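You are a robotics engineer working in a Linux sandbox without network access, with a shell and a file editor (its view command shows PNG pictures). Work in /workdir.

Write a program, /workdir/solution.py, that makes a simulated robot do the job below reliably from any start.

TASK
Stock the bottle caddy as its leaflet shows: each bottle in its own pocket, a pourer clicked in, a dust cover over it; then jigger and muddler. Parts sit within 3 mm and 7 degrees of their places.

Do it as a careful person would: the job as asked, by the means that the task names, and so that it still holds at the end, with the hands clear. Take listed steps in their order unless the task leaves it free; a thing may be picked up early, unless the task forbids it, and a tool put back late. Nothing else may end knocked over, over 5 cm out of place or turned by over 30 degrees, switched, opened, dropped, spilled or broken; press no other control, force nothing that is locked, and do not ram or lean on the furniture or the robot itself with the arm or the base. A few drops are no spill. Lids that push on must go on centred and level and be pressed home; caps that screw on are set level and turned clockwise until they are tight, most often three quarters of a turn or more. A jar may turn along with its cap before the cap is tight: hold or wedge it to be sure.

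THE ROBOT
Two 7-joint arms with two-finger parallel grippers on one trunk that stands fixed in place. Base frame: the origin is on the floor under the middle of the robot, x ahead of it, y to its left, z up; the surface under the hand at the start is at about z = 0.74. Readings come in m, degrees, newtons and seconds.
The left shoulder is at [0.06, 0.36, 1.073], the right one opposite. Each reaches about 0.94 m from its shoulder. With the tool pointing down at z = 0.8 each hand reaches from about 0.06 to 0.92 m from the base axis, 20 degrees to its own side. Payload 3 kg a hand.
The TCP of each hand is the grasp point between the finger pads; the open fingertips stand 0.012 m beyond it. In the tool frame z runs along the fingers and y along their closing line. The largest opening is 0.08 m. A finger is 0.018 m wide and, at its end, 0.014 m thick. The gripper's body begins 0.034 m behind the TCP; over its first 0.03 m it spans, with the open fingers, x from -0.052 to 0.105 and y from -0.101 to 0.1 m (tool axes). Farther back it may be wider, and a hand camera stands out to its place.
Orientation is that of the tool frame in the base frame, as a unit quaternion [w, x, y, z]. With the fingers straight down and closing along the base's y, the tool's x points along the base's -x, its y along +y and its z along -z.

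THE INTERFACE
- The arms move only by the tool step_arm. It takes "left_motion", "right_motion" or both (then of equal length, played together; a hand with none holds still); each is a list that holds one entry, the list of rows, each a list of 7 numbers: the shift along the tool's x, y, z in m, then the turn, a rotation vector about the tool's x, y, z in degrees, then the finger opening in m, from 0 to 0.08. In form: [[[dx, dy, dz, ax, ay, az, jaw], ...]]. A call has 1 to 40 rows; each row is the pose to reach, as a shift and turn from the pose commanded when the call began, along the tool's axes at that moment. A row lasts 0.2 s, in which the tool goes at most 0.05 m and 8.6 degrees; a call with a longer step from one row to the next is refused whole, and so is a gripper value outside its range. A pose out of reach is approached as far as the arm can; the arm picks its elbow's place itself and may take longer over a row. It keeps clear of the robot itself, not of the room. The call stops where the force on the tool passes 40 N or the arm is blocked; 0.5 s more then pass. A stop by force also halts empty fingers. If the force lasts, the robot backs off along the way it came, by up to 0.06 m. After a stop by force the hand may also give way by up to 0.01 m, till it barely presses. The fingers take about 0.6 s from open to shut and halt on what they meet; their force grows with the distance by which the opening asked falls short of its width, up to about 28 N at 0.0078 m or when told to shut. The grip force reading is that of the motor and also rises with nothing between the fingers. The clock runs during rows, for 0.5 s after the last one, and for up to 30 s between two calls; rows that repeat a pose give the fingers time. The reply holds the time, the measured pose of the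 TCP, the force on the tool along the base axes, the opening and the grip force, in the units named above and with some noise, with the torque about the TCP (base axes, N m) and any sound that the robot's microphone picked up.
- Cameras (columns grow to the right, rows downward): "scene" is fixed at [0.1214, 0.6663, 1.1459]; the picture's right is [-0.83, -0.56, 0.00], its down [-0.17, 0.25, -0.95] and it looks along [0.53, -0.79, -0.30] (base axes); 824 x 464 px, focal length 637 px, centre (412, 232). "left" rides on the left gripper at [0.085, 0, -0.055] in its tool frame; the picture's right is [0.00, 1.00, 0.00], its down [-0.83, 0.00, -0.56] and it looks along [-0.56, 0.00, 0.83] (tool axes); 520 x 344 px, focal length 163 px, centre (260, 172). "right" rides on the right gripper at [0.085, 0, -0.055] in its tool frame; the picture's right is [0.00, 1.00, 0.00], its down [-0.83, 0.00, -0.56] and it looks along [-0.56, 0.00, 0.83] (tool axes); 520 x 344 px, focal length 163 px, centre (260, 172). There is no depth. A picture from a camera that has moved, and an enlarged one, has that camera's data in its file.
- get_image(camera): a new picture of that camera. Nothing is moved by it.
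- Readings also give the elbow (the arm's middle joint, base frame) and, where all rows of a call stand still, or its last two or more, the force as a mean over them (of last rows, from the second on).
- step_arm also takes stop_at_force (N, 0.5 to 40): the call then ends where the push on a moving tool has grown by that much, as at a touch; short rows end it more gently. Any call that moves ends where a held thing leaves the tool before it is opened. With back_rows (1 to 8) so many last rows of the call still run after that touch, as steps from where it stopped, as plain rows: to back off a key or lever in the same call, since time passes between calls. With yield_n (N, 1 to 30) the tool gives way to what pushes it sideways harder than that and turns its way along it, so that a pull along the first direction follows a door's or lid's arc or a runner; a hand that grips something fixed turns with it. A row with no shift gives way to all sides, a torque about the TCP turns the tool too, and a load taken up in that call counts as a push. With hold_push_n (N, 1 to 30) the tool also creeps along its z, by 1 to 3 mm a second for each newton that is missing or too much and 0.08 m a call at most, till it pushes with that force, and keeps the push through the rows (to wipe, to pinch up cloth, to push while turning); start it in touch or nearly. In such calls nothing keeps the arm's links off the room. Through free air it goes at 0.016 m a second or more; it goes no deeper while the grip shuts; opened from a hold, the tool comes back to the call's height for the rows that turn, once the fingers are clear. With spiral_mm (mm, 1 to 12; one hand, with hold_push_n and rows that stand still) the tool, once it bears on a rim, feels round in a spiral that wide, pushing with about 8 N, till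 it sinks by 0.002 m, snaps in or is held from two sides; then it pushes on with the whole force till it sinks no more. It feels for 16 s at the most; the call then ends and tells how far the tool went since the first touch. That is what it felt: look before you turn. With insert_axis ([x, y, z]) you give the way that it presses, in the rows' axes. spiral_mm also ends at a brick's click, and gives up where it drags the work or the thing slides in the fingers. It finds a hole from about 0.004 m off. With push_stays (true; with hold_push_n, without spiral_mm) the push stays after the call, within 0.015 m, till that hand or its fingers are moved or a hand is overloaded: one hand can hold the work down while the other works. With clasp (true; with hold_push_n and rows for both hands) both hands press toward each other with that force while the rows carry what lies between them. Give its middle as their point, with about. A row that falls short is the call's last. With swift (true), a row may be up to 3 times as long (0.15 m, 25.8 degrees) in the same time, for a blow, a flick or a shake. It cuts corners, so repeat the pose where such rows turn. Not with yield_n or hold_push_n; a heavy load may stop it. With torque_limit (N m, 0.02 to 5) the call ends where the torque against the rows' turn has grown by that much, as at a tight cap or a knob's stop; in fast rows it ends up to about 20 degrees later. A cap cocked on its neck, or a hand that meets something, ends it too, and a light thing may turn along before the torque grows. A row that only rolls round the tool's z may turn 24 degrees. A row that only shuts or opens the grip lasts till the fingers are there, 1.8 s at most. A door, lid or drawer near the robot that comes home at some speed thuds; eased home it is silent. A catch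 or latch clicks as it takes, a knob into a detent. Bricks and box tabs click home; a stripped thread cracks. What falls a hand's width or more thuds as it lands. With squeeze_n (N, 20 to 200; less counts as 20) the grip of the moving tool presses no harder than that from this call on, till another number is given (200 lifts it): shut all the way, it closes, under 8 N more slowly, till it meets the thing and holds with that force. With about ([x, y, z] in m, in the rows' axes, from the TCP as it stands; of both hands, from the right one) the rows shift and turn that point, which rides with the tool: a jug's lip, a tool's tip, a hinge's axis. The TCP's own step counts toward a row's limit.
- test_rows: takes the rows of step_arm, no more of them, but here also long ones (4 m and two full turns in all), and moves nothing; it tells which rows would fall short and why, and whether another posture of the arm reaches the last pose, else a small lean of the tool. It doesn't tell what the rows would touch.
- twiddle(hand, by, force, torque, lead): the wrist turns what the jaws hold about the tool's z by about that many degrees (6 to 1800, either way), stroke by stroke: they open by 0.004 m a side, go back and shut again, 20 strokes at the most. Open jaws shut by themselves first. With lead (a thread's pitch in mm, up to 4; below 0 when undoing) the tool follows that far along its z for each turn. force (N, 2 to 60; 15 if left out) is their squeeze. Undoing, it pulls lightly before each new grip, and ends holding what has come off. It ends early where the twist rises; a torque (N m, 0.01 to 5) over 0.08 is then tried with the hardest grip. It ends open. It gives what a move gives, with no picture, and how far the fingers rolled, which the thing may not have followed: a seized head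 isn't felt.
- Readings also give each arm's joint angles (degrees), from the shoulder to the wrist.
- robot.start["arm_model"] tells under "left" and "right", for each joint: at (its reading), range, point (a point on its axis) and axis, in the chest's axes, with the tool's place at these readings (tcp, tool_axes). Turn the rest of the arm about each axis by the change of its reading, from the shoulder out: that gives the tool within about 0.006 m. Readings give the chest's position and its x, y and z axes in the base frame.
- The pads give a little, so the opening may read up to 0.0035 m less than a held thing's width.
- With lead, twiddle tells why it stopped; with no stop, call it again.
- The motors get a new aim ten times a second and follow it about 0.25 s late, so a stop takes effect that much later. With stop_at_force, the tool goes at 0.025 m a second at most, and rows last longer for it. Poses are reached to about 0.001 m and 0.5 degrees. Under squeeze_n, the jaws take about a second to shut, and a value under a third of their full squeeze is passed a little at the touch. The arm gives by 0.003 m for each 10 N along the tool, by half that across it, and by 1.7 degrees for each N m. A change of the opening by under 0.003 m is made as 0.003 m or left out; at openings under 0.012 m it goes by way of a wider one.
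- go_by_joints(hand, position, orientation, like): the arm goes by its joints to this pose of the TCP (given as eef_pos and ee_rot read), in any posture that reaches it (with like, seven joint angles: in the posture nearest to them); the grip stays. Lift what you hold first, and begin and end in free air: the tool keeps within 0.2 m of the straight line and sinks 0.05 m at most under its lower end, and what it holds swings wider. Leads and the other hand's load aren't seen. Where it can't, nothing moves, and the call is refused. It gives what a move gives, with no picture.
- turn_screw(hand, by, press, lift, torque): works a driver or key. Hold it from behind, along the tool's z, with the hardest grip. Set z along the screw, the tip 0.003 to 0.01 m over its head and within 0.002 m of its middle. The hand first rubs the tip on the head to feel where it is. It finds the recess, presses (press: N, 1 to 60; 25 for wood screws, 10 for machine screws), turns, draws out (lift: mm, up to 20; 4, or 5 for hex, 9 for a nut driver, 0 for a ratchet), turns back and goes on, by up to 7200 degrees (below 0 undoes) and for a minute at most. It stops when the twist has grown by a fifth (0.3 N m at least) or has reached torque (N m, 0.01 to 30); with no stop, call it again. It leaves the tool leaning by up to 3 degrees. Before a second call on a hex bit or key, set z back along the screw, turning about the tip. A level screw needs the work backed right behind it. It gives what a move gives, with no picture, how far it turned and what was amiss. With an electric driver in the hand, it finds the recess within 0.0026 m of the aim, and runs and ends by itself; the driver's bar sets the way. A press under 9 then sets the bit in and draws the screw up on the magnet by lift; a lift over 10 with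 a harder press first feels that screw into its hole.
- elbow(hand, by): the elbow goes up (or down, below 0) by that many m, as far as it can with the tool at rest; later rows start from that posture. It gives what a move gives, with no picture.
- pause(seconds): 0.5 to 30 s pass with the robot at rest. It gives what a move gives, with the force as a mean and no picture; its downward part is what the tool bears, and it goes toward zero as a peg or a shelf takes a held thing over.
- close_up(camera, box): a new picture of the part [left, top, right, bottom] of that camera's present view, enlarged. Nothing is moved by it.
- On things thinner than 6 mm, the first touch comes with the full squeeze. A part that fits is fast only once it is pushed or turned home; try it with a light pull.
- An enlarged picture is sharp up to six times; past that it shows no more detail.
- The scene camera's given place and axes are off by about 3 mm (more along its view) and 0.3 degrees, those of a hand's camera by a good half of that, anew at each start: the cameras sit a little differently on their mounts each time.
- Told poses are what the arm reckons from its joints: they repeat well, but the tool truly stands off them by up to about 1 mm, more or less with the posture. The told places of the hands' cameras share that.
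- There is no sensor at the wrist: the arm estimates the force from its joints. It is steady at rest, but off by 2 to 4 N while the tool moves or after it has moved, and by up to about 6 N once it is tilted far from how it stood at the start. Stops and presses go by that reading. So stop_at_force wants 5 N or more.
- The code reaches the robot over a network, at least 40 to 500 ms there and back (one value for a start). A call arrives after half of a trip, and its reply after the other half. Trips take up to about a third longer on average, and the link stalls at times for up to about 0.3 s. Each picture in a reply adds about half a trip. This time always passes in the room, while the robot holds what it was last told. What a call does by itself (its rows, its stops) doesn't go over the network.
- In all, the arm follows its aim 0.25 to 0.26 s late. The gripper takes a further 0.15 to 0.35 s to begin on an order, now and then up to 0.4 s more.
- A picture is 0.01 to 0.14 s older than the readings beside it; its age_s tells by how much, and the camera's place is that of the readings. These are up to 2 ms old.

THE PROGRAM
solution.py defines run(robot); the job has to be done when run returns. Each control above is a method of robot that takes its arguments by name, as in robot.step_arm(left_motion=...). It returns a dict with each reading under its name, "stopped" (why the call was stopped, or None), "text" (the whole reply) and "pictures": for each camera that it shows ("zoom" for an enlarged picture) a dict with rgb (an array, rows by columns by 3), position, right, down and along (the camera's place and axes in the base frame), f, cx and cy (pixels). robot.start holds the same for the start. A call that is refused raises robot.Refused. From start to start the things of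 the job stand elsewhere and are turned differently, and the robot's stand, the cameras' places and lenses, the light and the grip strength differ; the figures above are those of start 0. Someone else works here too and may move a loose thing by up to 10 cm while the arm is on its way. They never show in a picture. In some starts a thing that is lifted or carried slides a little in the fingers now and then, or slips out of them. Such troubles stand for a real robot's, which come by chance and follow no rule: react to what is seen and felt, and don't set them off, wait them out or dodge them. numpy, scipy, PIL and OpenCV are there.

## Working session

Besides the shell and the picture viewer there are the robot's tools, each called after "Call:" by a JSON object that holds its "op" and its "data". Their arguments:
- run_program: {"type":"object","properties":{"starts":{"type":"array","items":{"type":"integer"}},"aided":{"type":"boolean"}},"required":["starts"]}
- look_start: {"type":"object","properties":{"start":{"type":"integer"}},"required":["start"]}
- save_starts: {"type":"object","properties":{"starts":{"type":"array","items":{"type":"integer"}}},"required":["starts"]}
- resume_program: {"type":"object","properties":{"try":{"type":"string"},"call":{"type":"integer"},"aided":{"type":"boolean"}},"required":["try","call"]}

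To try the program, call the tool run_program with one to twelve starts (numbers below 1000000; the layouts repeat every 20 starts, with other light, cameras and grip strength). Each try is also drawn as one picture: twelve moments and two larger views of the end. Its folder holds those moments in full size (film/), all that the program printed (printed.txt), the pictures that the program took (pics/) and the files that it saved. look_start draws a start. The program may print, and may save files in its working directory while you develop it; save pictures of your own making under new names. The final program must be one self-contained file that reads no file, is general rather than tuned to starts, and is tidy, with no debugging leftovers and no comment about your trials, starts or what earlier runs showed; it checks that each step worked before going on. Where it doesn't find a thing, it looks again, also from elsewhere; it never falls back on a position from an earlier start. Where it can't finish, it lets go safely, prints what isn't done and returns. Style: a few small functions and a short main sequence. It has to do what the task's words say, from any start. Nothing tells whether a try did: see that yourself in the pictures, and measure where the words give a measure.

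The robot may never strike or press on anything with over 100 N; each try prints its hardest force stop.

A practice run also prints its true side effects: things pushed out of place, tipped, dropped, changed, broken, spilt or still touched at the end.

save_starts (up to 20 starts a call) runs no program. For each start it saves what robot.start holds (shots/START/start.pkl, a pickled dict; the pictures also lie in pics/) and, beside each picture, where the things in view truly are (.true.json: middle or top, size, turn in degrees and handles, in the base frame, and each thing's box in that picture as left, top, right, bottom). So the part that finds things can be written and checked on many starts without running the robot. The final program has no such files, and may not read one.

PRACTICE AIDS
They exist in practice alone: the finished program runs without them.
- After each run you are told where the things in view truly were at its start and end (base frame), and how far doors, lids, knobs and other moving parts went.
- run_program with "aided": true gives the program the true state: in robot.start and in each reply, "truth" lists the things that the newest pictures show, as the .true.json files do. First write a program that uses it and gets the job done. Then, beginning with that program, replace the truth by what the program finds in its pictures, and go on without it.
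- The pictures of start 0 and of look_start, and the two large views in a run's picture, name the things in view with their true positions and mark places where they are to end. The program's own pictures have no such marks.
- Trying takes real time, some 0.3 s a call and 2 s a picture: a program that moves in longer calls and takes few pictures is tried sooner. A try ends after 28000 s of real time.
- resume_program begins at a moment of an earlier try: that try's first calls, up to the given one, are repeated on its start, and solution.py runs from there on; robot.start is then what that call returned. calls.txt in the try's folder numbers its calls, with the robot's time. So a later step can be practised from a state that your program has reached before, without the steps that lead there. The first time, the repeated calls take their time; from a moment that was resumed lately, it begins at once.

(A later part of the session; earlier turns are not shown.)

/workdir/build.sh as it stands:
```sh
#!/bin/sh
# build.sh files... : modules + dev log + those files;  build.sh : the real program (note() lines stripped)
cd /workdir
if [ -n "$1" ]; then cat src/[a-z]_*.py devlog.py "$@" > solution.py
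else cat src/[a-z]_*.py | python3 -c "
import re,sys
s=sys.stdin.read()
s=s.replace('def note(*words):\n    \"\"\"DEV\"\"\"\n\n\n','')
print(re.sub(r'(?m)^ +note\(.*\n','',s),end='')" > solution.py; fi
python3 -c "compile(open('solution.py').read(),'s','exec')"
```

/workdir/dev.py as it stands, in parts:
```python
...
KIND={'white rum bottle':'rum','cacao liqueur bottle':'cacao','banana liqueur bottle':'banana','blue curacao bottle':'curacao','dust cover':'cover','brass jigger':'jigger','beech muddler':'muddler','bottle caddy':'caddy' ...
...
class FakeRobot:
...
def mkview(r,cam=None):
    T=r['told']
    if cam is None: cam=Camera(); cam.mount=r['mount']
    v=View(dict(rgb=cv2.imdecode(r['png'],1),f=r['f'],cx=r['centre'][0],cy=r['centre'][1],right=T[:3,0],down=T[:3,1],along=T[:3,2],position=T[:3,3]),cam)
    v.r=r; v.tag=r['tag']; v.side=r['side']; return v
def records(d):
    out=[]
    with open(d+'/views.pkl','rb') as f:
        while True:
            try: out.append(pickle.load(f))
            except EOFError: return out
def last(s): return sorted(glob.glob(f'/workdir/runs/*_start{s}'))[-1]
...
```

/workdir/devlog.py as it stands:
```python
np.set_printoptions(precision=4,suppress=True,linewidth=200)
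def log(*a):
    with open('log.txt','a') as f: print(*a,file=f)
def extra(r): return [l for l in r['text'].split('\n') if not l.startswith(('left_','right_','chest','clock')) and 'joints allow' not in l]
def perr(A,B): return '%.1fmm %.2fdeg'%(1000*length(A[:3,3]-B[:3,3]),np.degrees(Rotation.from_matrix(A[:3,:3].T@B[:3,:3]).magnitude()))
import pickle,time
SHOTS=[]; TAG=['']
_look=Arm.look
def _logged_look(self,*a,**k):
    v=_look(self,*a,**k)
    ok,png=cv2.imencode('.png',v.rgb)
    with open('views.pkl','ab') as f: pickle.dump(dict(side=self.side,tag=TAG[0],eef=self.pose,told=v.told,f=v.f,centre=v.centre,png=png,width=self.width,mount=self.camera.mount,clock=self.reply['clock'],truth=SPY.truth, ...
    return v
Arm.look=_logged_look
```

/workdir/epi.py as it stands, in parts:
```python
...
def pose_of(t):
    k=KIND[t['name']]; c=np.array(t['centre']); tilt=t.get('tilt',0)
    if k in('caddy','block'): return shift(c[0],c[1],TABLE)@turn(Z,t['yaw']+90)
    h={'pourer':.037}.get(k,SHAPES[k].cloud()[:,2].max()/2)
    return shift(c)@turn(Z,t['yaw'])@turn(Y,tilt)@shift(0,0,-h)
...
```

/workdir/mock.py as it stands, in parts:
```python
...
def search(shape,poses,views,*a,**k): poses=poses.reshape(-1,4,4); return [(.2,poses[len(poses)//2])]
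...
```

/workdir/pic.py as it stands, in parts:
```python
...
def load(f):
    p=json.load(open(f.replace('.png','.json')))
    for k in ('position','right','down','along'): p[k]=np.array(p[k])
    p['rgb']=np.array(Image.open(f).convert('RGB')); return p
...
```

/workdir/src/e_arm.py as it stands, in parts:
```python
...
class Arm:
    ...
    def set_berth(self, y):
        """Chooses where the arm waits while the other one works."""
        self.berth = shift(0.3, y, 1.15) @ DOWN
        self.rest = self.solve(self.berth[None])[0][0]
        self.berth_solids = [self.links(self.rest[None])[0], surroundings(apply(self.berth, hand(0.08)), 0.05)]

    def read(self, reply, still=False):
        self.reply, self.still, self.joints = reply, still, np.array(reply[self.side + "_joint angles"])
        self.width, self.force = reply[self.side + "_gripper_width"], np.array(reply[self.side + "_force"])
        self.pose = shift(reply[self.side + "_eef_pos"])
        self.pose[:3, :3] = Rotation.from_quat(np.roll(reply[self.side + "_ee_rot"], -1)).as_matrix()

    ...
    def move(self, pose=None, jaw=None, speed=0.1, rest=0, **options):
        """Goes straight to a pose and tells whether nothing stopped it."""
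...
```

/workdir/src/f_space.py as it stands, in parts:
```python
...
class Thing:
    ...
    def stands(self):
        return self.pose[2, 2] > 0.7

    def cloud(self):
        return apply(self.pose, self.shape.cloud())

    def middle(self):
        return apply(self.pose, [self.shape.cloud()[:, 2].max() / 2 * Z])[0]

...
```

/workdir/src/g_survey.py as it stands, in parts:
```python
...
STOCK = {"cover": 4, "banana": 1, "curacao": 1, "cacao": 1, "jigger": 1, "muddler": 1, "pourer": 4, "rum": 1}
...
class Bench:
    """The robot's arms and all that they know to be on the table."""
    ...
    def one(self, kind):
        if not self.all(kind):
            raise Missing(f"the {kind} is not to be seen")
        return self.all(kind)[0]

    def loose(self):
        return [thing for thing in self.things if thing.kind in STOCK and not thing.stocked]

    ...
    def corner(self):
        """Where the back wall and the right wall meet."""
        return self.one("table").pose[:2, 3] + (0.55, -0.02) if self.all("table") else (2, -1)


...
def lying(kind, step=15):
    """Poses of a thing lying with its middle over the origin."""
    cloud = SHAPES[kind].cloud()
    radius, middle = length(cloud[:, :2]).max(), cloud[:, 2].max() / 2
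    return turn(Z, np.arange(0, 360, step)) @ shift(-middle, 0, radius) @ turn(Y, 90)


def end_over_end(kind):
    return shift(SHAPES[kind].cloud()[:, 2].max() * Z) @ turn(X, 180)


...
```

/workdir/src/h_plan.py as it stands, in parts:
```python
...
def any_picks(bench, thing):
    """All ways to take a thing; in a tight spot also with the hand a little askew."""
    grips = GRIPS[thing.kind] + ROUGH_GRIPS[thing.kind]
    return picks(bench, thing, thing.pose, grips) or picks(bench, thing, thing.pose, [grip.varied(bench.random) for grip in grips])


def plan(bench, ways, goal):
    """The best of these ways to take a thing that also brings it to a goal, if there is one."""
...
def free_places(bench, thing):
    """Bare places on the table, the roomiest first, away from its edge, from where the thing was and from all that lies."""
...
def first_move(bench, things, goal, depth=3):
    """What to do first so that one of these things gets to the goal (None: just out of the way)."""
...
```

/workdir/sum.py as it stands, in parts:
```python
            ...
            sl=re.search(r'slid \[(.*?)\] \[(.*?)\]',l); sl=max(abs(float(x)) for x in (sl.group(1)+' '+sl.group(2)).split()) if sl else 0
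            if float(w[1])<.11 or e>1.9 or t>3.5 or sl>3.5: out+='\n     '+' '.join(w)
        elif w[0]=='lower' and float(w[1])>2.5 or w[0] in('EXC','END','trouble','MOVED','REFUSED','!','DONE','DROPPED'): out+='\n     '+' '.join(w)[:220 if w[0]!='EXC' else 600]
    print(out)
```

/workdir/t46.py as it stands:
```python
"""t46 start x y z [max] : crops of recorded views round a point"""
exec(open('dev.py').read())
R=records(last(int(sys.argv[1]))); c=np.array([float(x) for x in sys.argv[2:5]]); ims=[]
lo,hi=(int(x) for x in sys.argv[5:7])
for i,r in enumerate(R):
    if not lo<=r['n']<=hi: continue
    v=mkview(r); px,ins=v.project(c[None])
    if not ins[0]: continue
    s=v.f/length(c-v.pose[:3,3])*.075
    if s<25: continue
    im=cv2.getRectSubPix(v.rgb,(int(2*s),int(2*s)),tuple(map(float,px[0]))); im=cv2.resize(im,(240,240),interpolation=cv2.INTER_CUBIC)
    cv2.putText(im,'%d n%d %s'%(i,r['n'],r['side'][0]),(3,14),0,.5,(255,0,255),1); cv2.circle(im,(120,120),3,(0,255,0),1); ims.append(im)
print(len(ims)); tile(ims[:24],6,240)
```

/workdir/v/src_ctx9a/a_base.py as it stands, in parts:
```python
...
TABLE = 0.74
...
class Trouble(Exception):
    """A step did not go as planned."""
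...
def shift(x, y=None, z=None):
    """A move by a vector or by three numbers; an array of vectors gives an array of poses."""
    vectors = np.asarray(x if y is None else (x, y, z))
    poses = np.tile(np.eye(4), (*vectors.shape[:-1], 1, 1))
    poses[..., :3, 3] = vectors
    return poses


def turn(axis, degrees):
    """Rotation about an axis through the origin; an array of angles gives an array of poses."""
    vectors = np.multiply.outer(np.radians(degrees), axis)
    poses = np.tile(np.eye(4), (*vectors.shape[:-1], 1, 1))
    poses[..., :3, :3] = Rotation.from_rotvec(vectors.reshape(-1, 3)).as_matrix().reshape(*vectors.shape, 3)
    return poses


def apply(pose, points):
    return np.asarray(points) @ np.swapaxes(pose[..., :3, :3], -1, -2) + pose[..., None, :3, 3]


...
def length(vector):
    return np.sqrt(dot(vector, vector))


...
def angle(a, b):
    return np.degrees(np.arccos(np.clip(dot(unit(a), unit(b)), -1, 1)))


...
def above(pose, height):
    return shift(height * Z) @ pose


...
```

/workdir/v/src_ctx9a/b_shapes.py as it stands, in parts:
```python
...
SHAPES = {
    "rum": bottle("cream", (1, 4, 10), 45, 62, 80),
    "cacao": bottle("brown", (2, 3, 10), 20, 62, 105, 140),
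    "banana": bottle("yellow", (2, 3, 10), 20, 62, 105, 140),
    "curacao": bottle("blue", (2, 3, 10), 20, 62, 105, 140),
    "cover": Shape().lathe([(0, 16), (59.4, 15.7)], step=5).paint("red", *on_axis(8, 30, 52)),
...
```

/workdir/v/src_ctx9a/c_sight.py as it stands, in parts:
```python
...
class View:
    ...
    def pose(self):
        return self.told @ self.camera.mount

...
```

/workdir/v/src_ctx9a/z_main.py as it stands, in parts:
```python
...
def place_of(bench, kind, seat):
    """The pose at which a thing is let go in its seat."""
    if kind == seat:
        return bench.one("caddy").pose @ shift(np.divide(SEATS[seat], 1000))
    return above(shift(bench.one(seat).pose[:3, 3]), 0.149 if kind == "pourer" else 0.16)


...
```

```bash
cd /workdir && cat > probe4.py <<'EOF'
# dev probe: lets some loads fall from a few cm, to exercise the recovery
DROPS={'cover':2,'jigger':1,'muddler':1}; _carry=carry; PR=np.random.default_rng(int(time.time()*1000)%100000)
def carry(bench,arm,goal,height):
    k=arm.load.kind
    if DROPS.get(k) and goal[2,3]>TABLE+.005 and arm.load.stands() and (k!='cover' or PR.random()<.6):
        DROPS[k]-=1; h=PR.uniform(.02,.1); arm.move(above(arm.aim,h))
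        if k!='cover' or PR.random()<.7: arm.move(arm.aim@turn(Y,PR.choice([-12,12])))
        arm.move(jaw=.06,rest=3); log('DROPPED',k,'%.2f'%h); arm.move(above(arm.aim,.02),jaw=0,rest=4)
        raise Trouble('probe drop')
    return _carry(bench,arm,goal,height)
EOF
python3 - <<'EOF'
s=open('/workdir/sum.py').read()
s=s.replace("""        elif w[0]=='lower' and float""","""        elif w[0]=='MOVED' and int(w[w.index('by')+1])<45 and (w[2]=='pourer' or int(w[w.index('by')+1])<6): pass
        elif w[0]=='!' and 'left the tool' in l: out+=' SLIP'+w[6]
        elif w[0]=='trouble' and 'left the tool' in l: pass
        elif w[0]=='lower' and float""")
s=s.replace("if float(w[1])<.11 or e>1.9 or t>3.5 or sl>3.5:","if .06<float(w[1])<.15 or (float(w[1])>.06 and (e>2.9 or t>4.5 or sl>3.5)):")
open('/workdir/sum.py','w').write(s)
EOF
./build.sh devrun.py probe4.py
```

```text
(no output)
```

Call:
{"op": "run_program", "data": {"starts": [240,244,246,250,252,253], "aided": true}}

```text
start 240: the program ran to its end; ended at 2431 s after 1462 calls; force stops 0; side effects: none; picture: runs/035_start240/film.png
truly, at the start (base frame, m): bottle caddy middle [0.592, -0.16, 0.765], turned -90.0 degrees; white rum bottle middle [0.752, 0.222, 0.82], turned 124.0 degrees; dust cover middle [0.462, -0.141, 0.77], turned -12.0 degrees; cacao liqueur bottle middle [0.663, 0.102, 0.82], turned -60.0 degrees; dust cover middle [0.481, -0.298, 0.77], turned -10.0 degrees; banana liqueur bottle middle [0.547, 0.073, 0.82], turned 111.0 degrees; dust cover middle [0.676, -0.505, 0.77], turned -34.0 degrees; blue curacao bottle middle [0.401, -0.04, 0.82], turned 56.0 degrees; dust cover middle [0.406, -0.189, 0.77], turned 71.0 degrees; brass jigger middle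 [0.432, 0.122, 0.777], turned -76.0 degrees; beech muddler middle [0.6, -0.403, 0.817], turned -82.0 degrees; pourer middle [0.421, -0.529, 0.752], turned 146.0 degrees; pourer middle [0.379, -0.371, 0.752], turned -21.0 degrees; pourer middle [0.387, -0.298, 0.752], turned 168.0 degrees; pourer middle [0.599, -0.521, 0.752], turned -171.0 degrees; pourer drying block middle [0.54, -0.411, 0.76], turned -82.0 degrees
truly, at the end (base frame, m): bottle caddy middle [0.592, -0.16, 0.765], turned -90.0 degrees; white rum bottle middle [0.631, -0.049, 0.836], turned 3.0 degrees; dust cover middle [0.553, -0.162, 0.772], turned 79.0 degrees; cacao liqueur bottle middle [0.63, -0.123, 0.836], turned 178.0 degrees; dust cover middle [0.631, -0.05, 0.946], turned 111.0 degrees; banana liqueur bottle middle [0.631, -0.197, 0.836], turned 172.0 degrees; dust cover middle [0.677, -0.35, 0.756], turned 0.0 degrees; blue curacao bottle middle [0.63, -0.271, 0.836], turned 56.0 degrees; dust cover middle [0.63, -0.122, 0.946], turned 101.0 degrees; brass jigger middle [0.432, 0.122, 0.777], turned -76.0 degrees; beech muddler middle [0.602, -0.404, 0.817], turned -83.0 degrees; pourer middle [0.631, -0.197, 0.931], turned -89.0 degrees; pourer middle [0.63, -0.271, 0.931], turned -90.0 degrees; red nozzle middle [0.44, 0.51, 0.751], turned -90.0 degrees; charger sleeve middle [0.45, 0.37, 0.77], turned -90.0 degrees; white nozzle middle [0.44, 0.445, 0.751], turned -90.0 degrees
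Stopped: no way to take the cover. Not done: cover for the banana, cover for the curacao, jigger, muddler.

start 244: the program ran to its end; ended at 1934 s after 1348 calls; force stops 0; side effects: bc cover on the floor; picture: runs/035_start244/film.png
truly, at the start (base frame, m): bottle caddy middle [0.546, -0.111, 0.765], turned -89.0 degrees; white rum bottle middle [0.542, 0.113, 0.82], turned 10.0 degrees; dust cover middle [0.448, 0.16, 0.77], turned 2.0 degrees; cacao liqueur bottle middle [0.649, 0.148, 0.82], turned 163.0 degrees; dust cover middle [0.419, -0.186, 0.77], turned 179.0 degrees; banana liqueur bottle middle [0.547, 0.223, 0.82], turned -12.0 degrees; dust cover middle [0.382, -0.343, 0.77], turned 152.0 degrees; blue curacao bottle middle [0.348, -0.188, 0.82], turned 169.0 degrees; dust cover middle [0.565, -0.443, 0.77], turned -164.0 degrees; brass jigger middle [0.364, 0.18, 0.777], turned 104.0 degrees; beech muddler middle [0.589, -0.35, 0.817], turned -94.0 degrees; pourer middle [0.412, -0.044, 0.752], turned -44.0 degrees; pourer middle [0.445, -0.13, 0.752], turned -130.0 degrees; pourer middle [0.449, -0.448, 0.752], turned -166.0 degrees; pourer middle [0.663, -0.431, 0.752], turned 172.0 degrees; caddy leaflet middle [0.744, -0.11, 0.873], turned -90.0 degrees
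truly, at the end (base frame, m): bottle caddy middle [0.546, -0.111, 0.765], turned -89.0 degrees; white rum bottle middle [0.584, 0.001, 0.836], turned 8.0 degrees; dust cover middle [0.463, 0.179, 0.756], turned 89.0 degrees; cacao liqueur bottle middle [0.584, -0.073, 0.836], turned 42.0 degrees; banana liqueur bottle middle [0.585, -0.148, 0.836], turned -135.0 degrees; dust cover middle [0.584, -0.073, 0.946], turned 122.0 degrees; blue curacao bottle middle [0.586, -0.221, 0.836], turned -160.0 degrees; dust cover middle [0.584, 0.0, 0.946], turned -149.0 degrees; brass jigger middle [0.362, -0.029, 0.777], turned -161.0 degrees; beech muddler middle [0.589, -0.35, 0.817], turned -94.0 degrees; pourer middle [0.584, 0.001, 0.931], turned -89.0 degrees; pourer middle [0.586, -0.221, 0.931], turned -87.0 degrees; pourer middle [0.585, -0.148, 0.931], turned -88.0 degrees; charger sleeve middle [0.4, 0.42, 0.77], turned -90.0 degrees; white nozzle middle [0.39, 0.495, 0.751], turned -90.0 degrees; red nozzle middle [0.39, 0.56, 0.751], turned -90.0 degrees
Stopped: no way to take the cover. Not done: cover for the banana, cover for the curacao, jigger, muddler.

start 246: the program ran to its end; ended at 2036 s after 1365 calls; force stops 1, the hardest at 40 N; side effects: none; picture: runs/035_start246/film.png
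truly, at the start (base frame, m): bottle caddy middle [0.522, -0.101, 0.765], turned -93.0 degrees; white rum bottle middle [0.54, 0.168, 0.82], turned 58.0 degrees; dust cover middle [0.388, -0.18, 0.77], turned -13.0 degrees; cacao liqueur bottle middle [0.457, 0.17, 0.82], turned 62.0 degrees; dust cover middle [0.391, -0.241, 0.77], turned -110.0 degrees; banana liqueur bottle middle [0.39, 0.007, 0.82], turned 8.0 degrees; dust cover middle [0.395, -0.087, 0.77], turned -90.0 degrees; blue curacao bottle middle [0.375, 0.206, 0.82], turned 145.0 degrees; dust cover middle [0.349, -0.472, 0.77], turned 33.0 degrees; brass jigger middle [0.643, 0.18, 0.777], turned -135.0 degrees; beech muddler middle [0.595, -0.365, 0.817], turned -90.0 degrees; pourer middle [0.427, -0.411, 0.752], turned 85.0 degrees; pourer middle [0.565, -0.289, 0.752], turned -175.0 degrees; pourer middle [0.324, -0.416, 0.752], turned -22.0 degrees; pourer middle [0.61, -0.461, 0.752], turned 42.0 degrees; cream charger middle [0.53, 0.33, 0.782], turned -90.0 degrees
truly, at the end (base frame, m): bottle caddy middle [0.522, -0.101, 0.765], turned -93.0 degrees; white rum bottle middle [0.566, 0.007, 0.836], turned 115.0 degrees; dust cover middle [0.366, -0.22, 0.756], turned -28.0 degrees; cacao liqueur bottle middle [0.562, -0.067, 0.836], turned 120.0 degrees; dust cover middle [0.559, -0.141, 0.946], turned 145.0 degrees; banana liqueur bottle middle [0.558, -0.141, 0.836], turned 65.0 degrees; dust cover middle [0.566, 0.007, 0.946], turned 46.0 degrees; blue curacao bottle middle [0.554, -0.214, 0.836], turned 142.0 degrees; dust cover middle [0.562, -0.066, 0.946], turned 35.0 degrees; brass jigger middle [0.643, 0.18, 0.777], turned -135.0 degrees; beech muddler middle [0.595,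 -0.365, 0.818], turned -90.0 degrees; pourer middle [0.554, -0.214, 0.931], turned -92.0 degrees; charger sleeve middle [0.4, 0.42, 0.77], turned -90.0 degrees; white nozzle middle [0.39, 0.495, 0.751], turned -90.0 degrees; red nozzle middle [0.39, 0.56, 0.751], turned -90.0 degrees; cream charger middle [0.41, 0.33, 0.782], turned -90.0 degrees
Stopped: no way to take the cover. Not done: cover for the curacao, jigger, muddler.

start 250: the program ran to its end; ended at 2458 s after 1304 calls; force stops 0; side effects: none; picture: runs/035_start250/film.png
truly, at the start (base frame, m): bottle caddy middle [0.692, -0.16, 0.765], turned -90.0 degrees; white rum bottle middle [0.567, 0.042, 0.82], turned 46.0 degrees; dust cover middle [0.479, -0.283, 0.77], turned 92.0 degrees; cacao liqueur bottle middle [0.71, 0.053, 0.82], turned 70.0 degrees; dust cover middle [0.529, -0.459, 0.77], turned 116.0 degrees; banana liqueur bottle middle [0.566, -0.187, 0.82], turned -20.0 degrees; dust cover middle [0.539, -0.088, 0.77], turned 72.0 degrees; blue curacao bottle middle [0.695, 0.168, 0.82], turned 77.0 degrees; dust cover middle [0.652, -0.53, 0.77], turned 151.0 degrees; brass jigger middle [0.572, 0.131, 0.777], turned -68.0 degrees; beech muddler middle [0.744, -0.407, 0.817], turned -78.0 degrees; pourer middle [0.473, -0.522, 0.752], turned 94.0 degrees; pourer middle [0.541, -0.35, 0.752], turned -58.0 degrees; pourer middle [0.738, -0.498, 0.752], turned 143.0 degrees; pourer middle [0.58, -0.277, 0.752], turned 1.0 degrees; cream charger middle [0.56, 0.28, 0.782], turned -90.0 degrees
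truly, at the end (base frame, m): bottle caddy middle [0.692, -0.16, 0.765], turned -90.0 degrees; white rum bottle middle [0.731, -0.049, 0.836], turned 47.0 degrees; dust cover middle [0.731, -0.049, 0.946], turned 16.0 degrees; cacao liqueur bottle middle [0.73, -0.123, 0.836], turned 172.0 degrees; dust cover middle [0.731, -0.271, 0.946], turned 44.0 degrees; banana liqueur bottle middle [0.731, -0.197, 0.836], turned -22.0 degrees; dust cover middle [0.732, -0.198, 0.946], turned 89.0 degrees; blue curacao bottle middle [0.731, -0.271, 0.836], turned 91.0 degrees; dust cover middle [0.73, -0.123, 0.946], turned -90.0 degrees; brass jigger middle [0.647, -0.086, 0.793], turned -3.0 degrees; beech muddler middle [0.648, -0.234, 0.824], turned -101.0 degrees

start 252: the program ran to its end; ended at 3047 s after 2103 calls; force stops 0; side effects: none; picture: runs/035_start252/film.png
truly, at the start (base frame, m): bottle caddy middle [0.599, -0.074, 0.765], turned -91.0 degrees; white rum bottle middle [0.701, 0.237, 0.82], turned 82.0 degrees; dust cover middle [0.439, -0.374, 0.77], turned 72.0 degrees; cacao liqueur bottle middle [0.482, 0.115, 0.82], turned 180.0 degrees; dust cover middle [0.716, -0.146, 0.77], turned 88.0 degrees; banana liqueur bottle middle [0.535, 0.241, 0.82], turned -32.0 degrees; dust cover middle [0.526, -0.462, 0.77], turned -102.0 degrees; blue curacao bottle middle [0.669, 0.149, 0.82], turned -163.0 degrees; dust cover middle [0.461, -0.153, 0.77], turned -133.0 degrees; brass jigger middle [0.456, 0.019, 0.777], turned 63.0 degrees; beech muddler middle [0.688, -0.348, 0.817], turned -86.0 degrees; pourer middle [0.674, -0.469, 0.752], turned -75.0 degrees; pourer middle [0.657, -0.266, 0.75], turned 138.0 degrees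; pourer middle [0.592, -0.448, 0.752], turned 92.0 degrees; pourer middle [0.521, -0.31, 0.752], turned 66.0 degrees; cream charger middle [0.63, 0.33, 0.782], turned -90.0 degrees
truly, at the end (base frame, m): bottle caddy middle [0.599, -0.074, 0.765], turned -91.0 degrees; white rum bottle middle [0.64, 0.037, 0.836], turned -40.0 degrees; dust cover middle [0.639, -0.037, 0.946], turned -48.0 degrees; cacao liqueur bottle middle [0.639, -0.038, 0.836], turned 179.0 degrees; dust cover middle [0.638, -0.111, 0.946], turned -9.0 degrees; banana liqueur bottle middle [0.638, -0.112, 0.836], turned 171.0 degrees; dust cover middle [0.639, 0.037, 0.946], turned 18.0 degrees; blue curacao bottle middle [0.637, -0.185, 0.836], turned -98.0 degrees; brass jigger middle [0.456, 0.019, 0.777], turned 63.0 degrees; beech muddler middle [0.688, -0.348, 0.817], turned -87.0 degrees; pourer middle [0.637, -0.185, 0.931], turned -89.0 degrees; charger sleeve middle [0.5, 0.42, 0.77], turned -90.0 degrees; white nozzle middle [0.49, 0.495, 0.751], turned -90.0 degrees; red nozzle middle [0.49, 0.56, 0.751], turned -90.0 degrees
Stopped: no cover is to be seen. Not done: cover for the curacao, jigger, muddler.

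start 253: the program ran to its end; ended at 3530 s after 2369 calls; force stops 0; side effects: bc jigger on the floor; picture: runs/035_start253/film.png
truly, at the start (base frame, m): bottle caddy middle [0.683, -0.107, 0.765], turned -91.0 degrees; white rum bottle middle [0.617, 0.175, 0.82], turned 14.0 degrees; dust cover middle [0.563, -0.183, 0.77], turned 177.0 degrees; cacao liqueur bottle middle [0.53, 0.18, 0.82], turned -92.0 degrees; dust cover middle [0.542, -0.03, 0.77], turned -179.0 degrees; banana liqueur bottle middle [0.819, 0.202, 0.82], turned -37.0 degrees; dust cover middle [0.537, -0.424, 0.77], turned -144.0 degrees; blue curacao bottle middle [0.534, -0.108, 0.82], turned 22.0 degrees; dust cover middle [0.626, -0.483, 0.77], turned -54.0 degrees; brass jigger middle [0.538, 0.055, 0.777], turned -29.0 degrees; beech muddler middle [0.748, -0.346, 0.817], turned -90.0 degrees; pourer middle [0.462, -0.244, 0.752], turned -49.0 degrees; pourer middle [0.602, -0.294, 0.754], turned -135.0 degrees; pourer middle [0.782, -0.427, 0.75], turned -28.0 degrees; pourer middle [0.463, -0.411, 0.752], turned 88.0 degrees; pourer drying block middle [0.688, -0.346, 0.76], turned -90.0 degrees
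truly, at the end (base frame, m): bottle caddy middle [0.683, -0.107, 0.765], turned -91.0 degrees; white rum bottle middle [0.724, 0.003, 0.836], turned -107.0 degrees; dust cover middle [0.719, -0.22, 0.946], turned 9.0 degrees; cacao liqueur bottle middle [0.722, -0.072, 0.836], turned -93.0 degrees; dust cover middle [0.724, 0.003, 0.946], turned -90.0 degrees; banana liqueur bottle middle [0.721, -0.146, 0.836], turned -83.0 degrees; dust cover middle [0.722, -0.072, 0.946], turned -40.0 degrees; blue curacao bottle middle [0.719, -0.22, 0.836], turned 21.0 degrees; dust cover middle [0.721, -0.146, 0.946], turned 156.0 degrees; brass jigger middle [0.268, 0.036, 0.04], turned -100.0 degrees; beech muddler middle [0.748, -0.346, 0.817], turned -90.0 degrees
Stopped: no jigger is to be seen. Not done: jigger, muddler.
```

```bash
cd /workdir && python3 sum.py > o1.txt; wc o1.txt; cut -c1-300 o1.txt | head -150
```

```text
 156 1392 9309 o1.txt
252: (covw32)R0
     MOVED 102 dust cover [0.58 0.151 0.77 ] by 326 tilt 0 caR0 baL0 cuR15 ruL0 poR15,r0,r0* (pouw39)L15 poL30
     MOVED 349 pourer [0.759 0.16 0.753] by 90 tilt 90
     spot 0.10 e[-90.6 77.7 1.0] tilt90.0/90 yaw90/115 (pouw25)R1 poL30,r0,r0* (pouw29)R15 (pouw30)L15 poL15,r0,r0* (pouw39++)L29 poL15,r0,r0* coL0
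     ! 728 step_arm heard: thud, thud, thud
     MOVED 728 dust cover [ 0.036 -0.172 0.08 ] by 811 tilt 23
     DROPPED cover 0.08
     MOVED 729 dust cover [ 0.048 -0.167 0.076] by 14 tilt 0
     trouble 729 Trouble('probe drop') ?co1x/- ?co6x/- ?co14x/- ?co4x/-4x/ coR0
     ! 839 step_arm heard: thud
     MOVED 839 dust cover [0.599 0.182 0.756] by 39 tilt 90
     DROPPED cover 0.07
     trouble 840 Trouble('probe drop') ?co3x/41/ ?co5x/-6x/ coR0 coR15
     spot 0.12 e[-0.9 -75.0 0.4] tilt0.3/0 coL0
     lower 53.6 F [-5. -0. 2.] stop
     lower 53.5 F [-6. 1. 2.] stop
     lower 53.4 F [-5. 1. 2.] stop coL0
     spot 0.10 e[-0.8 -74.6 0.3] tilt0.1/0 ?co14x/- ?co6x/- ?co11x/- ?co10x/- ?co11x/- ?co2x/- ?co6x/-
     trouble 1372 Missing('no cover is to be seen') ?co12x/-10x/ ?co6x/- ?co11x/- ?co11x/- ?co11x/- ?co12x/- ?co7x/-
     trouble 1725 Missing('no cover is to be seen') ?co3x/- ?co7x/-12x/ ?co6x/- ?co2x/- ?co11x/- ?co11x/- ?co2x/- ?co12x/- ?co9x/-
     trouble 2099 Missing('no cover is to be seen')
     END calls 2103 clock 3046.4 real 3765 MB 543
246: cuR0 baR0 caR0 ruR0 (pouw29)R0 poR45,r0,r0* (pouw39+)R7 poL30
     MOVED 320 pourer [0.429 0.14 0.753] by 88 tilt 90
     spot 0.16 e[96.0 18.2 -0.3] tilt90.0/90 yaw-135/-111 poL15,r0,r0* (covw32)R60
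     MOVED 430 dust cover [0.502 0.151 0.77 ] by 261 tilt 0 (pouw29)R30 poR30,r0,r0* (pouw39+)R7 (pouw25)R0 poR15,r0,r0* coR0
     ! 676 step_arm heard: thud
     MOVED 676 dust cover [0.469 0.151 0.756] by 36 tilt 90
     DROPPED cover 0.07
     trouble 677 Trouble('probe drop') ?co0x/47/ coL0 coL0
     ! 774 step_arm heard: thud
     MOVED 774 dust cover [ 0.366 -0.221 0.756] by 35 tilt 90
     DROPPED cover 0.08
     trouble 775 Trouble('probe drop') ?co4x/41/ coR45 coR15
     trouble 886 Lost('no way to take the cover')
     trouble 933 Lost('no way to take the cover')
     trouble 977 Lost('no way to take the cover')
     trouble 1019 Lost('no way to take the cover')
     trouble 1062 Lost('no way to take the cover')
     trouble 1104 Lost('no way to take the cover')
     trouble 1146 Lost('no way to take the cover')
     trouble 1191 Lost('no way to take the cover')
     trouble 1234 Lost('no way to take the cover')
     trouble 1275 Lost('no way to take the cover')
     trouble 1318 Lost('no way to take the cover')
     trouble 1361 Lost('no way to take the cover')
     END calls 1365 clock 2035.5 real 2128 MB 547
244: cuL30 ruR0 baL0
     load 0.37 e[-0.4 0.0 -0.7] tilt0.2/0 slid [0.5 0. 5.4] [ 0. 0. -0.] caL0 poR45,r0,r0* poR15,r0,r0* (pouw39)R0 poL30,r0,r0* (pouw30)L30
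     spot 0.18 e[0.6 3.3 -0.6] tilt104.0/90 yaw66/166 (pouw25)L14 poR30,r0,r0* coL0
     ! 587 step_arm heard: thud
     MOVED 587 dust cover [ 0.463 -0.171 0.05 ] by 721 tilt 138
     DROPPED cover 0.03
     MOVED 588 dust cover [ 0.753 -0.159 0.016] by 292 tilt 90
     trouble 588 Trouble('probe drop') ?co3x/- ?co5x/- ?co6x/-5x/ coR0
     MOVED 678 dust cover [0.523 0.178 0.77 ] by 77 tilt 0
     spot 0.20 e[-74.8 -18.5 -0.3] tilt0.0/0 ?co3x/- coR0
     MOVED 719 dust cover [0.463 0.179 0.756] by 28 tilt 90
     DROPPED cover 0.04
     trouble 720 Trouble('probe drop') ?co3x/23x/ ?co5x/27/ coR0 coR30 (jigw42)R0
     MOVED 856 brass jigger [ 0.362 -0.029 0.777] by 209 tilt 0
     trouble 861 Lost('no way to take the cover') ?co44/
     trouble 915 Lost('no way to take the cover')
     trouble 959 Lost('no way to take the cover')
     trouble 1001 Lost('no way to take the cover')
     trouble 1044 Lost('no way to take the cover')
     trouble 1086 Lost('no way to take the cover')
     trouble 1129 Lost('no way to take the cover')
     trouble 1174 Lost('no way to take the cover')
     trouble 1218 Lost('no way to take the cover')
     trouble 1259 Lost('no way to take the cover')
     trouble 1302 Lost('no way to take the cover')
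     trouble 1344 Lost('no way to take the cover')
     END calls 1348 clock 1934.2 real 2017 MB 549
240: cuR0 baR0 caL0 ruL0 (pouw25)R15
     spot 0.13 e[-33.4 -4.9 -0.5] tilt90.0/90 yaw159/60 ?po12/18/ (pouw39)R0 poL31 SLIP7
     trouble 279 Lost('the pourer did not come along') ?po9x/28/ poL15,r0,r0* (pouw29)R15 poL30,r0,r0* (pouw29)R0 poL30
     recaddy 0.14 e[0.8 0.6 -0.0] tilt0.0/0,r0,r0* (pouw39)R7 poR30,r0* coL0
     MOVED 717 dust cover [ 0.554 -0.155 0.772] by 93 tilt 90
     DROPPED cover 0.03
     MOVED 718 dust cover [ 0.553 -0.162 0.772] by 7 tilt 90
     trouble 718 Trouble('probe drop') ?co1x/- ?co43/12x/ coR0
     MOVED 797 dust cover [ 0.677 -0.35 0.756] by 156 tilt 90
     DROPPED cover 0.03
     trouble 798 Trouble('probe drop') ?co1x/- ?co43/44/ coL0 coL0 coL15 ?co7x/- ?co9x/15x/-
     trouble 962 Lost('the cover is gone') ?co42/42/
     trouble 1016 Lost('no way to take the cover')
     trouble 1062 Lost('no way to take the cover')
     trouble 1105 Lost('no way to take the cover')
     trouble 1150 Lost('no way to take the cover')
     trouble 1196 Lost('no way to take the cover')
     trouble 1240 Lost('no way to take the cover')
     trouble 1284 Lost('no way to take the cover')
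     trouble 1329 Lost('no way to take the cover')
     trouble 1373 Lost('no way to take the cover')
     trouble 1415 Lost('no way to take the cover')
     trouble 1458 Lost('no way to take the cover')
     END calls 1462 clock 2430.7 real 2421 MB 548
253: ?po20/20/ caR0 cuR0 ruL0 baL15 poR45,r0,r0* poR15,r0,r0* (pouw25)R1 poL30
     MOVED 383 pourer [0.718 0.078 0.753] by 79 tilt 90
     spot 0.12 e[-25.9 77.1 -0.4] tilt90.0/90 yaw-1/69 ?po27/27/ (pouw19)L15 poL45,r0,r0,r0* (pouw29)R15 poL30,r0,r0* coL0 coR0
     ! 676 step_arm heard: thud
     MOVED 676 dust cover [ 0.489 -0.191 0.756] by 76 tilt 90
     DROPPED cover 0.05
     trouble 677 Trouble('probe drop') ?co3x/- ?co6x/45/ coR0
     DROPPED cover 0.04
     trouble 755 Trouble('probe drop') coR0
     load 0.31 e[-0.5 -0.1 -0.5] tilt0.2/0 slid [ 0.5 0.5 24.3] [ 0. -0. 0.] coR15 coR30
     lower 53.0 F [1. 0. 2.] stop
     lower 52.9 F [0. 0. 1.] stop
     lower 52.8 F [-1. -1. 2.] stop coR30 jiR15
     ! 963 step_arm heard: thud, thud
     MOVED 963 brass jigger [0.268 0.034 0.04 ] by 785 tilt 130
     DROPPED jigger 0.10
     trouble 964 Trouble('probe drop') ?ji1x/- ?mu32/32/ ?ji8x/- ?ji9x/9x/-6x/ ?ji5x/9x/- ?ji7x/- ?ji2x/- ?ji7x/11x/- ?ji6x/- ?ji5x/- ?ji4x/12x/- ?ji9x/- ?ji7x/- ?ji2x/- ?ji4x/- ?ji9x/- ?ji6x/- ?ji10x/- ?ji10x/- ?ji8x/- ?ji7x/9x/- ?ji8x/9x/- ?ji9x/-
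     trouble 1434 Missing('no jigger is to be seen') ?ji8x/- ?ji9x/-5x/ ?ji5x/- ?ji5x/- ?ji6x/11x/- ?ji8x/10x/- ?ji3x/11x/- ?ji2x/10x/- ?ji4x/- ?ji2x/- ?ji7x/- ?ji5x/- ?ji2x/- ?ji5x/- ?ji3x/- ?ji3x/- ?ji10x/- ?ji8x/- ?ji10x/13x/- ?ji4x/11x/- ?ji2x/- ?ji7x/- ?ji8x/12x/- ?ji8x/- ?ji8x/-
     trouble 1903 Missing('no jigger is to be seen') ?ji8x/- ?ji2x/-6x/ ?ji5x/10x/- ?ji5x/- ?ji8x/- ?ji6x/14x/- ?ji8x/13x/- ?ji3x/11x/- ?ji8x/9x/- ?ji9x/- ?ji11x/- ?ji2x/- ?ji5x/- ?ji10x/- ?ji6x/- ?ji6x/- ?ji3x/- ?ji5x/- ?ji8x/- ?ji7x/11x/- ?ji7x/- ?ji8x/-
     trouble 2365 Missing('no jigger is to be seen')
     END calls 2369 clock 3529.6 real 3681 MB 552
250: baR0 ruR0 cuR15 caR0 poR15,r0,r0* poL30,r0,r0* (pouw25)R0
     MOVED 358 pourer [0.725 0.134 0.753] by 45 tilt 90 poL15
     recaddy 0.13 e[0.8 0.9 -0.0] tilt0.0/0,r0,r0* (pouw9+)R15 poR15,r0,r0* coR0
     MOVED 583 dust cover [ 0.591 -0.09 0.764] by 52 tilt 73
     DROPPED cover 0.04
     trouble 584 Trouble('probe drop') ?co2x/14x/- ?co6x/- ?co8x/25x/ coR0
     ! 671 step_arm heard: thud
     MOVED 671 dust cover [ 0.53 -0.416 0.756] by 45 tilt 90
     DROPPED cover 0.08
     trouble 672 Trouble('probe drop') ?co5x/52/ coR0 coR15 coL15
     spot 0.24 e[2.3 -1.5 -6.9] tilt90.0/73
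     load 0.24 e[1.3 0.5 -0.3] tilt13.0/17 slid [ 5.7 -0.3 -7.9] [ 0. -13.1 0. ]
     trouble 807 Trouble('the cover hangs askew')
     spot 0.25 e[1.0 -0.4 -6.6] tilt90.0/73 coL15
     spot 0.26 e[1.9 -0.5 -6.2] tilt90.0/73
     load 0.24 e[4.6 0.9 3.5] tilt0.1/17 slid [-1.2 -0.5 -1.7] [-0. 0. -0.]
     lower 7.2 F [-3. -1. 0.] stop
     load 0.30 e[0.7 -0.1 0.2] tilt10.4/13 slid [ 4.5 0.4 -7.5] [ 0. -10.3 0. ] coR15
     lower 51.3 F [-1. -1. 1.] stop
     load 0.23 e[-1.6 -2.0 0.7] tilt17.4/165 slid [-3.5 0.5 -1. ] [ 0. 17.6 0. ]
     trouble 933 Trouble('the cover hangs askew') coR15
     recaddy 0.13 e[1.6 -1.1 0.0] tilt0.0/0
     lower 53.5 F [-1. -0. -1.] stop
     recaddy 0.12 e[1.6 -1.4 -0.0] tilt0.0/0
     lower 53.4 F [ 1. -1. 1.] stop
     load 0.28 e[1.8 0.1 2.5] tilt0.2/174 slid [0.7 0.2 1.1] [-0. -0. -0.]
     recaddy 0.09 e[1.8 -0.6 -0.0] tilt0.0/0
     lower 53.8 F [-1. -1. 2.] stop coR45 jiR15
     ! 1097 step_arm heard: thud
     MOVED 1097 brass jigger [0.485 0.08 0.759] by 102 tilt 88
     DROPPED jigger 0.07
```

```bash
cd /workdir && cat epi.py | head -40; tail -n 12 runs/035_start250/log.txt | cut -c1-150; python3 sum.py | tail -8 | cut -c1-250
```

```text
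"""survey episodes with truth: python3 epi.py -> v/epi/*.pkl"""
exec(open('/workdir/dev.py').read())
import os
def pose_of(t):
    k=KIND[t['name']]; c=np.array(t['centre']); tilt=t.get('tilt',0)
    if k in('caddy','block'): return shift(c[0],c[1],TABLE)@turn(Z,t['yaw']+90)
    h={'pourer':.037}.get(k,SHAPES[k].cloud()[:,2].max()/2)
    return shift(c)@turn(Z,t['yaw'])@turn(Y,tilt)@shift(0,0,-h)
def merged(R):
    out=[]
    for r in R[::-1]:
        for t in r['truth']:
            if t['name'] in KIND and t['name']!='caddy leaflet' and not any(o['name']==t['name'] and length(np.subtract(o['centre'],t['centre']))<.02 for o in out): out.append(t)
    return out
def episode(f):
    s,R,T=pickle.load(open(f,'rb')); b=Bench(FakeRobot(s))
    b.things=[Thing(k,P) for k,P in pickle.load(open(f'v/things{s%20}.pkl','rb')) if k in('table','leaflet','other leaflet')]
    for t in T:
        k=KIND[t['name']]; b.things.append(Thing('spout' if k=='pourer' and t['centre'][2]>.85 else k,pose_of(t)))
    mounts={r['side']:r['mount'] for r in R}
    V=[mkview({**r,'mount':mounts[r['side']]}) for r in R]
    for v in V: v.camera.cast=v.r['cast']
    return s,b,V,T
if __name__=='__main__':
    os.makedirs('v/epi',exist_ok=True)
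    for d in sorted(glob.glob('runs/02[1238]_start*')+glob.glob('runs/029_start*')):
        if not os.path.exists(d+'/views.pkl'): continue
        R=records(d); s=int(d.split('start')[-1]); k=0
        cast={}; cy=pickle.load(open(f'v/things{s%20}.pkl','rb')); cy=dict(cy)['caddy'][:2,3]
        for r in R[:2]:
            v=mkview(r); v.balance(grid(cy[0]+np.arange(-.22,.1,.01),cy[1]+np.arange(-.35,.45,.01))); cast[r['side']]=v.camera.cast
        for r in R: r['cast']=cast[r['side']]
        for tag,g in itertools.groupby(enumerate(R),lambda r:r[1]['tag']):
            g=list(g)
            if tag in('table','other leaflet') and len(g)>12 and g[0][1].get('truth'):
                later={r['side']:r['mount'] for r in R}
                G=[{**r,'mount':later.get(r['side'],r['mount'])} for _,r in g]; T=merged(G)
                P=[t for t in T if t['name']=='pourer' and .745<t['centre'][2]<.85]
                if P and k<3: pickle.dump((s,G,T),open(f'v/epi/{s}_{k}.pkl','wb')); print(s,k,len(G),[t['tilt'] for t in P],end='; ')
                k+=1
trouble 1228 Trouble('probe drop')
  see caddy 0.17 [ 0.692 -0.161] MB 555
  see leaflet 0.24 [ 0.801 -0.151] MB 555
  see other leaflet 0.45 [0.8   0.555] MB 555
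  see block 0.3 [ 0.686 -0.421] MB 555
#1273 t2385 STOCK muddler [ 0.744 -0.408] right cost0.4 w22 tilt15
    spot 0.34 e[1.5 -1.1 -0.5] tilt0.0/0
    closed 21.1/22
    load 0.33 e[1.6 -0.1 0.1] tilt0.1/0 slid [-0.3  0.  -0.6] [-0.  0.  0.]
    recaddy 0.23 e[1.9 -0.4 0.0] tilt0.0/0
    spot 0.29 e[0.6 -0.3 0.2] tilt0.1/0
END calls 1304 clock 2458.3 real 2366 MB 555
     MOVED 1097 brass jigger [0.485 0.08 0.759] by 102 tilt 88
     DROPPED jigger 0.07
     trouble 1098 Trouble('probe drop') ?ji2x/- ?ji28/28/ (jigw42)R45
     MOVED 1180 brass jigger [0.614 0.126 0.777] by 42 tilt 0 jiR15 muR0
     ! 1227 step_arm heard: thud
     DROPPED muddler 0.09
     trouble 1228 Trouble('probe drop') muR15
     END calls 1304 clock 2458.3 real 2366 MB 555
```

```bash
cd /workdir && cat > t54.py <<'EOF'
"""t54.py start n : rebuild the bench from the truth at call n, lying things fitted from the views"""
import sys; __name__='x'; exec(open('epi.py').read())
def bench_at(s,n):
    R=[r for r in records(last(s)) if r['n']<=n]; b=Bench(FakeRobot(s))
    b.things=[Thing(k,P) for k,P in pickle.load(open(f'v/things{s%20}.pkl','rb')) if k in('table','leaflet','other leaflet','caddy','block')]
    T=[]
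    for r in R[::-1][:60]:
        for t in r['truth']:
            k=KIND.get(t['name'])
            if k in STOCK and t['centre'][2]>.7 and sum(o['name']==t['name'] for o in T)<STOCK[k] and not any(o['name']==t['name'] and length(np.subtract(o['centre'],t['centre']))<.02 for o in T): T.append(t)
    V=[mkview(r) for r in R[-40:]]
    for t in T:
        k=KIND[t['name']]; th=Thing('spout' if k=='pourer' and t['centre'][2]>.9 else k,pose_of(t)); th.stocked=t['centre'][2]>.83; th.t=t; b.things.append(th)
        if 30<t.get('tilt',0)<150:
            L=lying(k,5); L=shift(np.array(t['centre'])-apply(L[0],[SHAPES[k].cloud()[:,2].max()/2*Z])[0])@L
            val,th.pose=search(th.shape,L,V)[0]; print('lying',k,round(val,2),th.middle().round(3),th.pose[:3,2].round(2))
    b.arms[0].set_berth(max(b.corner[1]+.17,-.5)); return b,R
def show(W): return [(round(w.cost,1),w.arm.side[0],round(w.grasp[2,3]*1000),round(angle(w.grasp[:3,2],-Z)),[x.kind for x in w.blockers]) for w in W]
if len(sys.argv)>2:
  for s,n in zip(sys.argv[1::2],sys.argv[2::2]):
    b,R=bench_at(int(s),int(n)); print(s,'front',b.one('table').pose[:2,3].round(2),'caddy',b.one('caddy').pose[:2,3].round(2))
    for c in [t for t in b.loose() if not t.stands()]:
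        W=any_picks(b,c); print(c.kind,len(W),show(W[:14]))
        P=list(itertools.islice(free_places(b,c),8)); print(np.round(P,2)[:,:2].tolist())
        for p in P[:8]:
            w=plan(b,W,shift(p)) if W else None; print('  ',p[:2].round(2),w and show([w]),end='')
        print()
EOF
time python3 t54.py 246 930 244 950 240 1060
```

```text
lying cover 0.37 [ 0.366 -0.22   0.756] [0.47 0.88 0.  ]
246 front [ 0.3  -0.53] caddy [ 0.52 -0.1 ]
cover 18 [(np.float64(3.1), 'l', 45, 75, []), (np.float64(3.1), 'r', 45, 60, []), (np.float64(3.3), 'r', 45, 75, []), (np.float64(3.5), 'l', 45, 60, []), (np.float64(4.1), 'l', 45, 75, []), (np.float64(4.1), 'r', 45, 60, []), (np.float64(4.3), 'r', 45, 75, []), (np.float64(4.4), 'l', 45, 60, []), (np.float64(4.8), 'r', 45, 60, []), (np.float64(5.2), 'r', 36, 60, []), (np.float64(5.4), 'l', 36, 60, []), (np.float64(5.4), 'r', 48, 60, []), (np.float64(5.8), 'r', 45, 60, []), (np.float64(5.8), 'r', 36, 75, [])]
[[0.46, 0.17], [0.52, 0.21], [0.54, 0.13], [0.4, 0.13], [0.4, 0.21], [0.36, 0.07], [0.36, -0.31], [0.36, -0.39]]
   [0.46 0.17] [(np.float64(3.1), 'l', 45, 75, [])]   [0.52 0.21] [(np.float64(3.1), 'l', 45, 75, [])]   [0.54 0.13] [(np.float64(3.7), 'l', 45, 75, [])]   [0.4  0.13] [(np.float64(3.1), 'l', 45, 75, [])]   [0.4  0.21] [(np.float64(3.1), 'l', 45, 75, [])]   [0.36 0.07] [(np.float64(3.1), 'l', 45, 75, [])]   [ 0.36 -0.31] [(np.float64(4.8), 'r', 45, 60, [])]   [ 0.36 -0.39] [(np.float64(5.0), 'r', 45, 60, [])]
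lying cover 0.42 [0.463 0.179 0.757] [-1.    0.02  0.  ]
244 front [ 0.3  -0.53] caddy [ 0.55 -0.11]
cover 50 [(np.float64(1.1), 'r', 36, 45, []), (np.float64(1.6), 'r', 45, 45, []), (np.float64(2.0), 'l', 36, 45, []), (np.float64(2.0), 'r', 45, 60, []), (np.float64(2.1), 'r', 45, 60, []), (np.float64(2.4), 'r', 45, 75, []), (np.float64(2.4), 'r', 45, 75, []), (np.float64(2.5), 'l', 45, 60, []), (np.float64(2.6), 'l', 45, 45, []), (np.float64(2.6), 'r', 45, 45, []), (np.float64(2.8), 'r', 45, 90, []), (np.float64(2.8), 'r', 45, 90, []), (np.float64(3.0), 'r', 45, 60, []), (np.float64(3.1), 'r', 45, 60, [])]
[[0.54, 0.17], [0.46, 0.13], [0.44, 0.21], [0.58, 0.11], [0.38, 0.17], [0.4, 0.09], [0.38, -0.15], [0.38, -0.23]]
   [0.54 0.17] [(np.float64(1.6), 'r', 45, 45, [])]   [0.46 0.13] [(np.float64(1.6), 'r', 45, 45, [])]   [0.44 0.21] [(np.float64(1.6), 'r', 45, 45, [])]   [0.58 0.11] [(np.float64(2.1), 'r', 45, 60, [])]   [0.38 0.17] [(np.float64(1.6), 'r', 45, 45, [])]   [0.4  0.09] [(np.float64(1.6), 'r', 45, 45, [])]   [ 0.38 -0.15] [(np.float64(2.1), 'r', 45, 45, [])]   [ 0.38 -0.23] [(np.float64(2.4), 'r', 45, 60, [])]
lying cover 0.4 [ 0.553 -0.161  0.772] [ 0.98 -0.18  0.  ]
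lying cover 0.27 [ 0.677 -0.35   0.757] [ 0.01 -1.    0.  ]
240 front [ 0.35 -0.58] caddy [ 0.59 -0.16]
cover 6 [(np.float64(7.7), 'l', 14, 120, []), (np.float64(7.9), 'l', 14, 120, []), (np.float64(7.9), 'r', 14, 120, []), (np.float64(8.1), 'l', 14, 135, []), (np.float64(8.1), 'r', 14, 135, []), (np.float64(8.4), 'r', 14, 120, [])]
[[0.55, 0.1], [0.63, 0.12], [0.51, 0.16], [0.49, 0.06], [0.59, 0.04], [0.41, -0.16], [0.41, -0.08], [0.41, -0.24]]
   [0.55 0.1 ] None   [0.63 0.12] None   [0.51 0.16] None   [0.49 0.06] None   [0.59 0.04] None   [ 0.41 -0.16] None   [ 0.41 -0.08] None   [ 0.41 -0.24] None
cover 0 []
[[0.61, 0.1], [0.55, 0.14], [0.55, 0.06], [0.47, 0.04], [0.41, -0.0], [0.41, -0.28], [0.41, -0.46], [0.47, -0.32]]
   [0.61 0.1 ] None   [0.55 0.14] None   [0.55 0.06] None   [0.47 0.04] None   [ 0.41 -0.  ] None   [ 0.41 -0.28] None   [ 0.41 -0.46] None   [ 0.47 -0.32] None
real	0m6.554s
user	0m5.953s
sys	0m0.553s
```

```bash
cd /workdir && cat > t55.py <<'EOF'
import sys; a=sys.argv[1:]; sys.argv=sys.argv[:1]; exec(open('t54.py').read())
def show(W): return ' '.join('%.1f%s%d/%d%s'%(w.cost,w.arm.side[0],round(w.grasp[2,3]*1000),round(angle(w.grasp[:3,2],-Z)),[x.kind for x in w.blockers] or '') for w in W)
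for s,n in zip(a[::2],a[1::2]):
    b,R=bench_at(int(s),int(n)); goal=place_of(b,'cover','curacao')
    for c in [t for t in b.loose() if not t.stands()]:
      for flip in (0,1):
        if flip: c.pose=c.pose@end_over_end('cover')
        W=any_picks(b,c); print(s,c.middle().round(2),c.pose[:3,2].round(2),len(W),show(W[:10]))
        t0=time.time()
        try: w=first_move(b,[c],goal); print('   ->',w.thing.kind,show([w]),w.goal is goal,w.goal[:3,3].round(2),w.goal[:3,2].round(1),round(time.time()-t0))
        except Trouble as e: print('   ->',e,round(time.time()-t0))
EOF
sed -i 's/^import sys; __name__/import sys,time; __name__/' t54.py; time python3 t55.py 246 930 244 950 240 1060; python3 t46.py 240 0.677 -0.35 0.756 960 1020
```

```text
lying cover 0.37 [ 0.366 -0.22   0.756] [0.47 0.88 0.  ]
9Traceback (most recent call last):
  File "/workdir/t55.py", line 4, in <module>
    b,R=bench_at(int(s),int(n)); goal=place_of(b,'cover','curacao')
                                      ^^^^^^^^
NameError: name 'place_of' is not defined. Did you mean: 'pose_of'?

real	0m1.316s
user	0m1.300s
sys	0m0.213s
```

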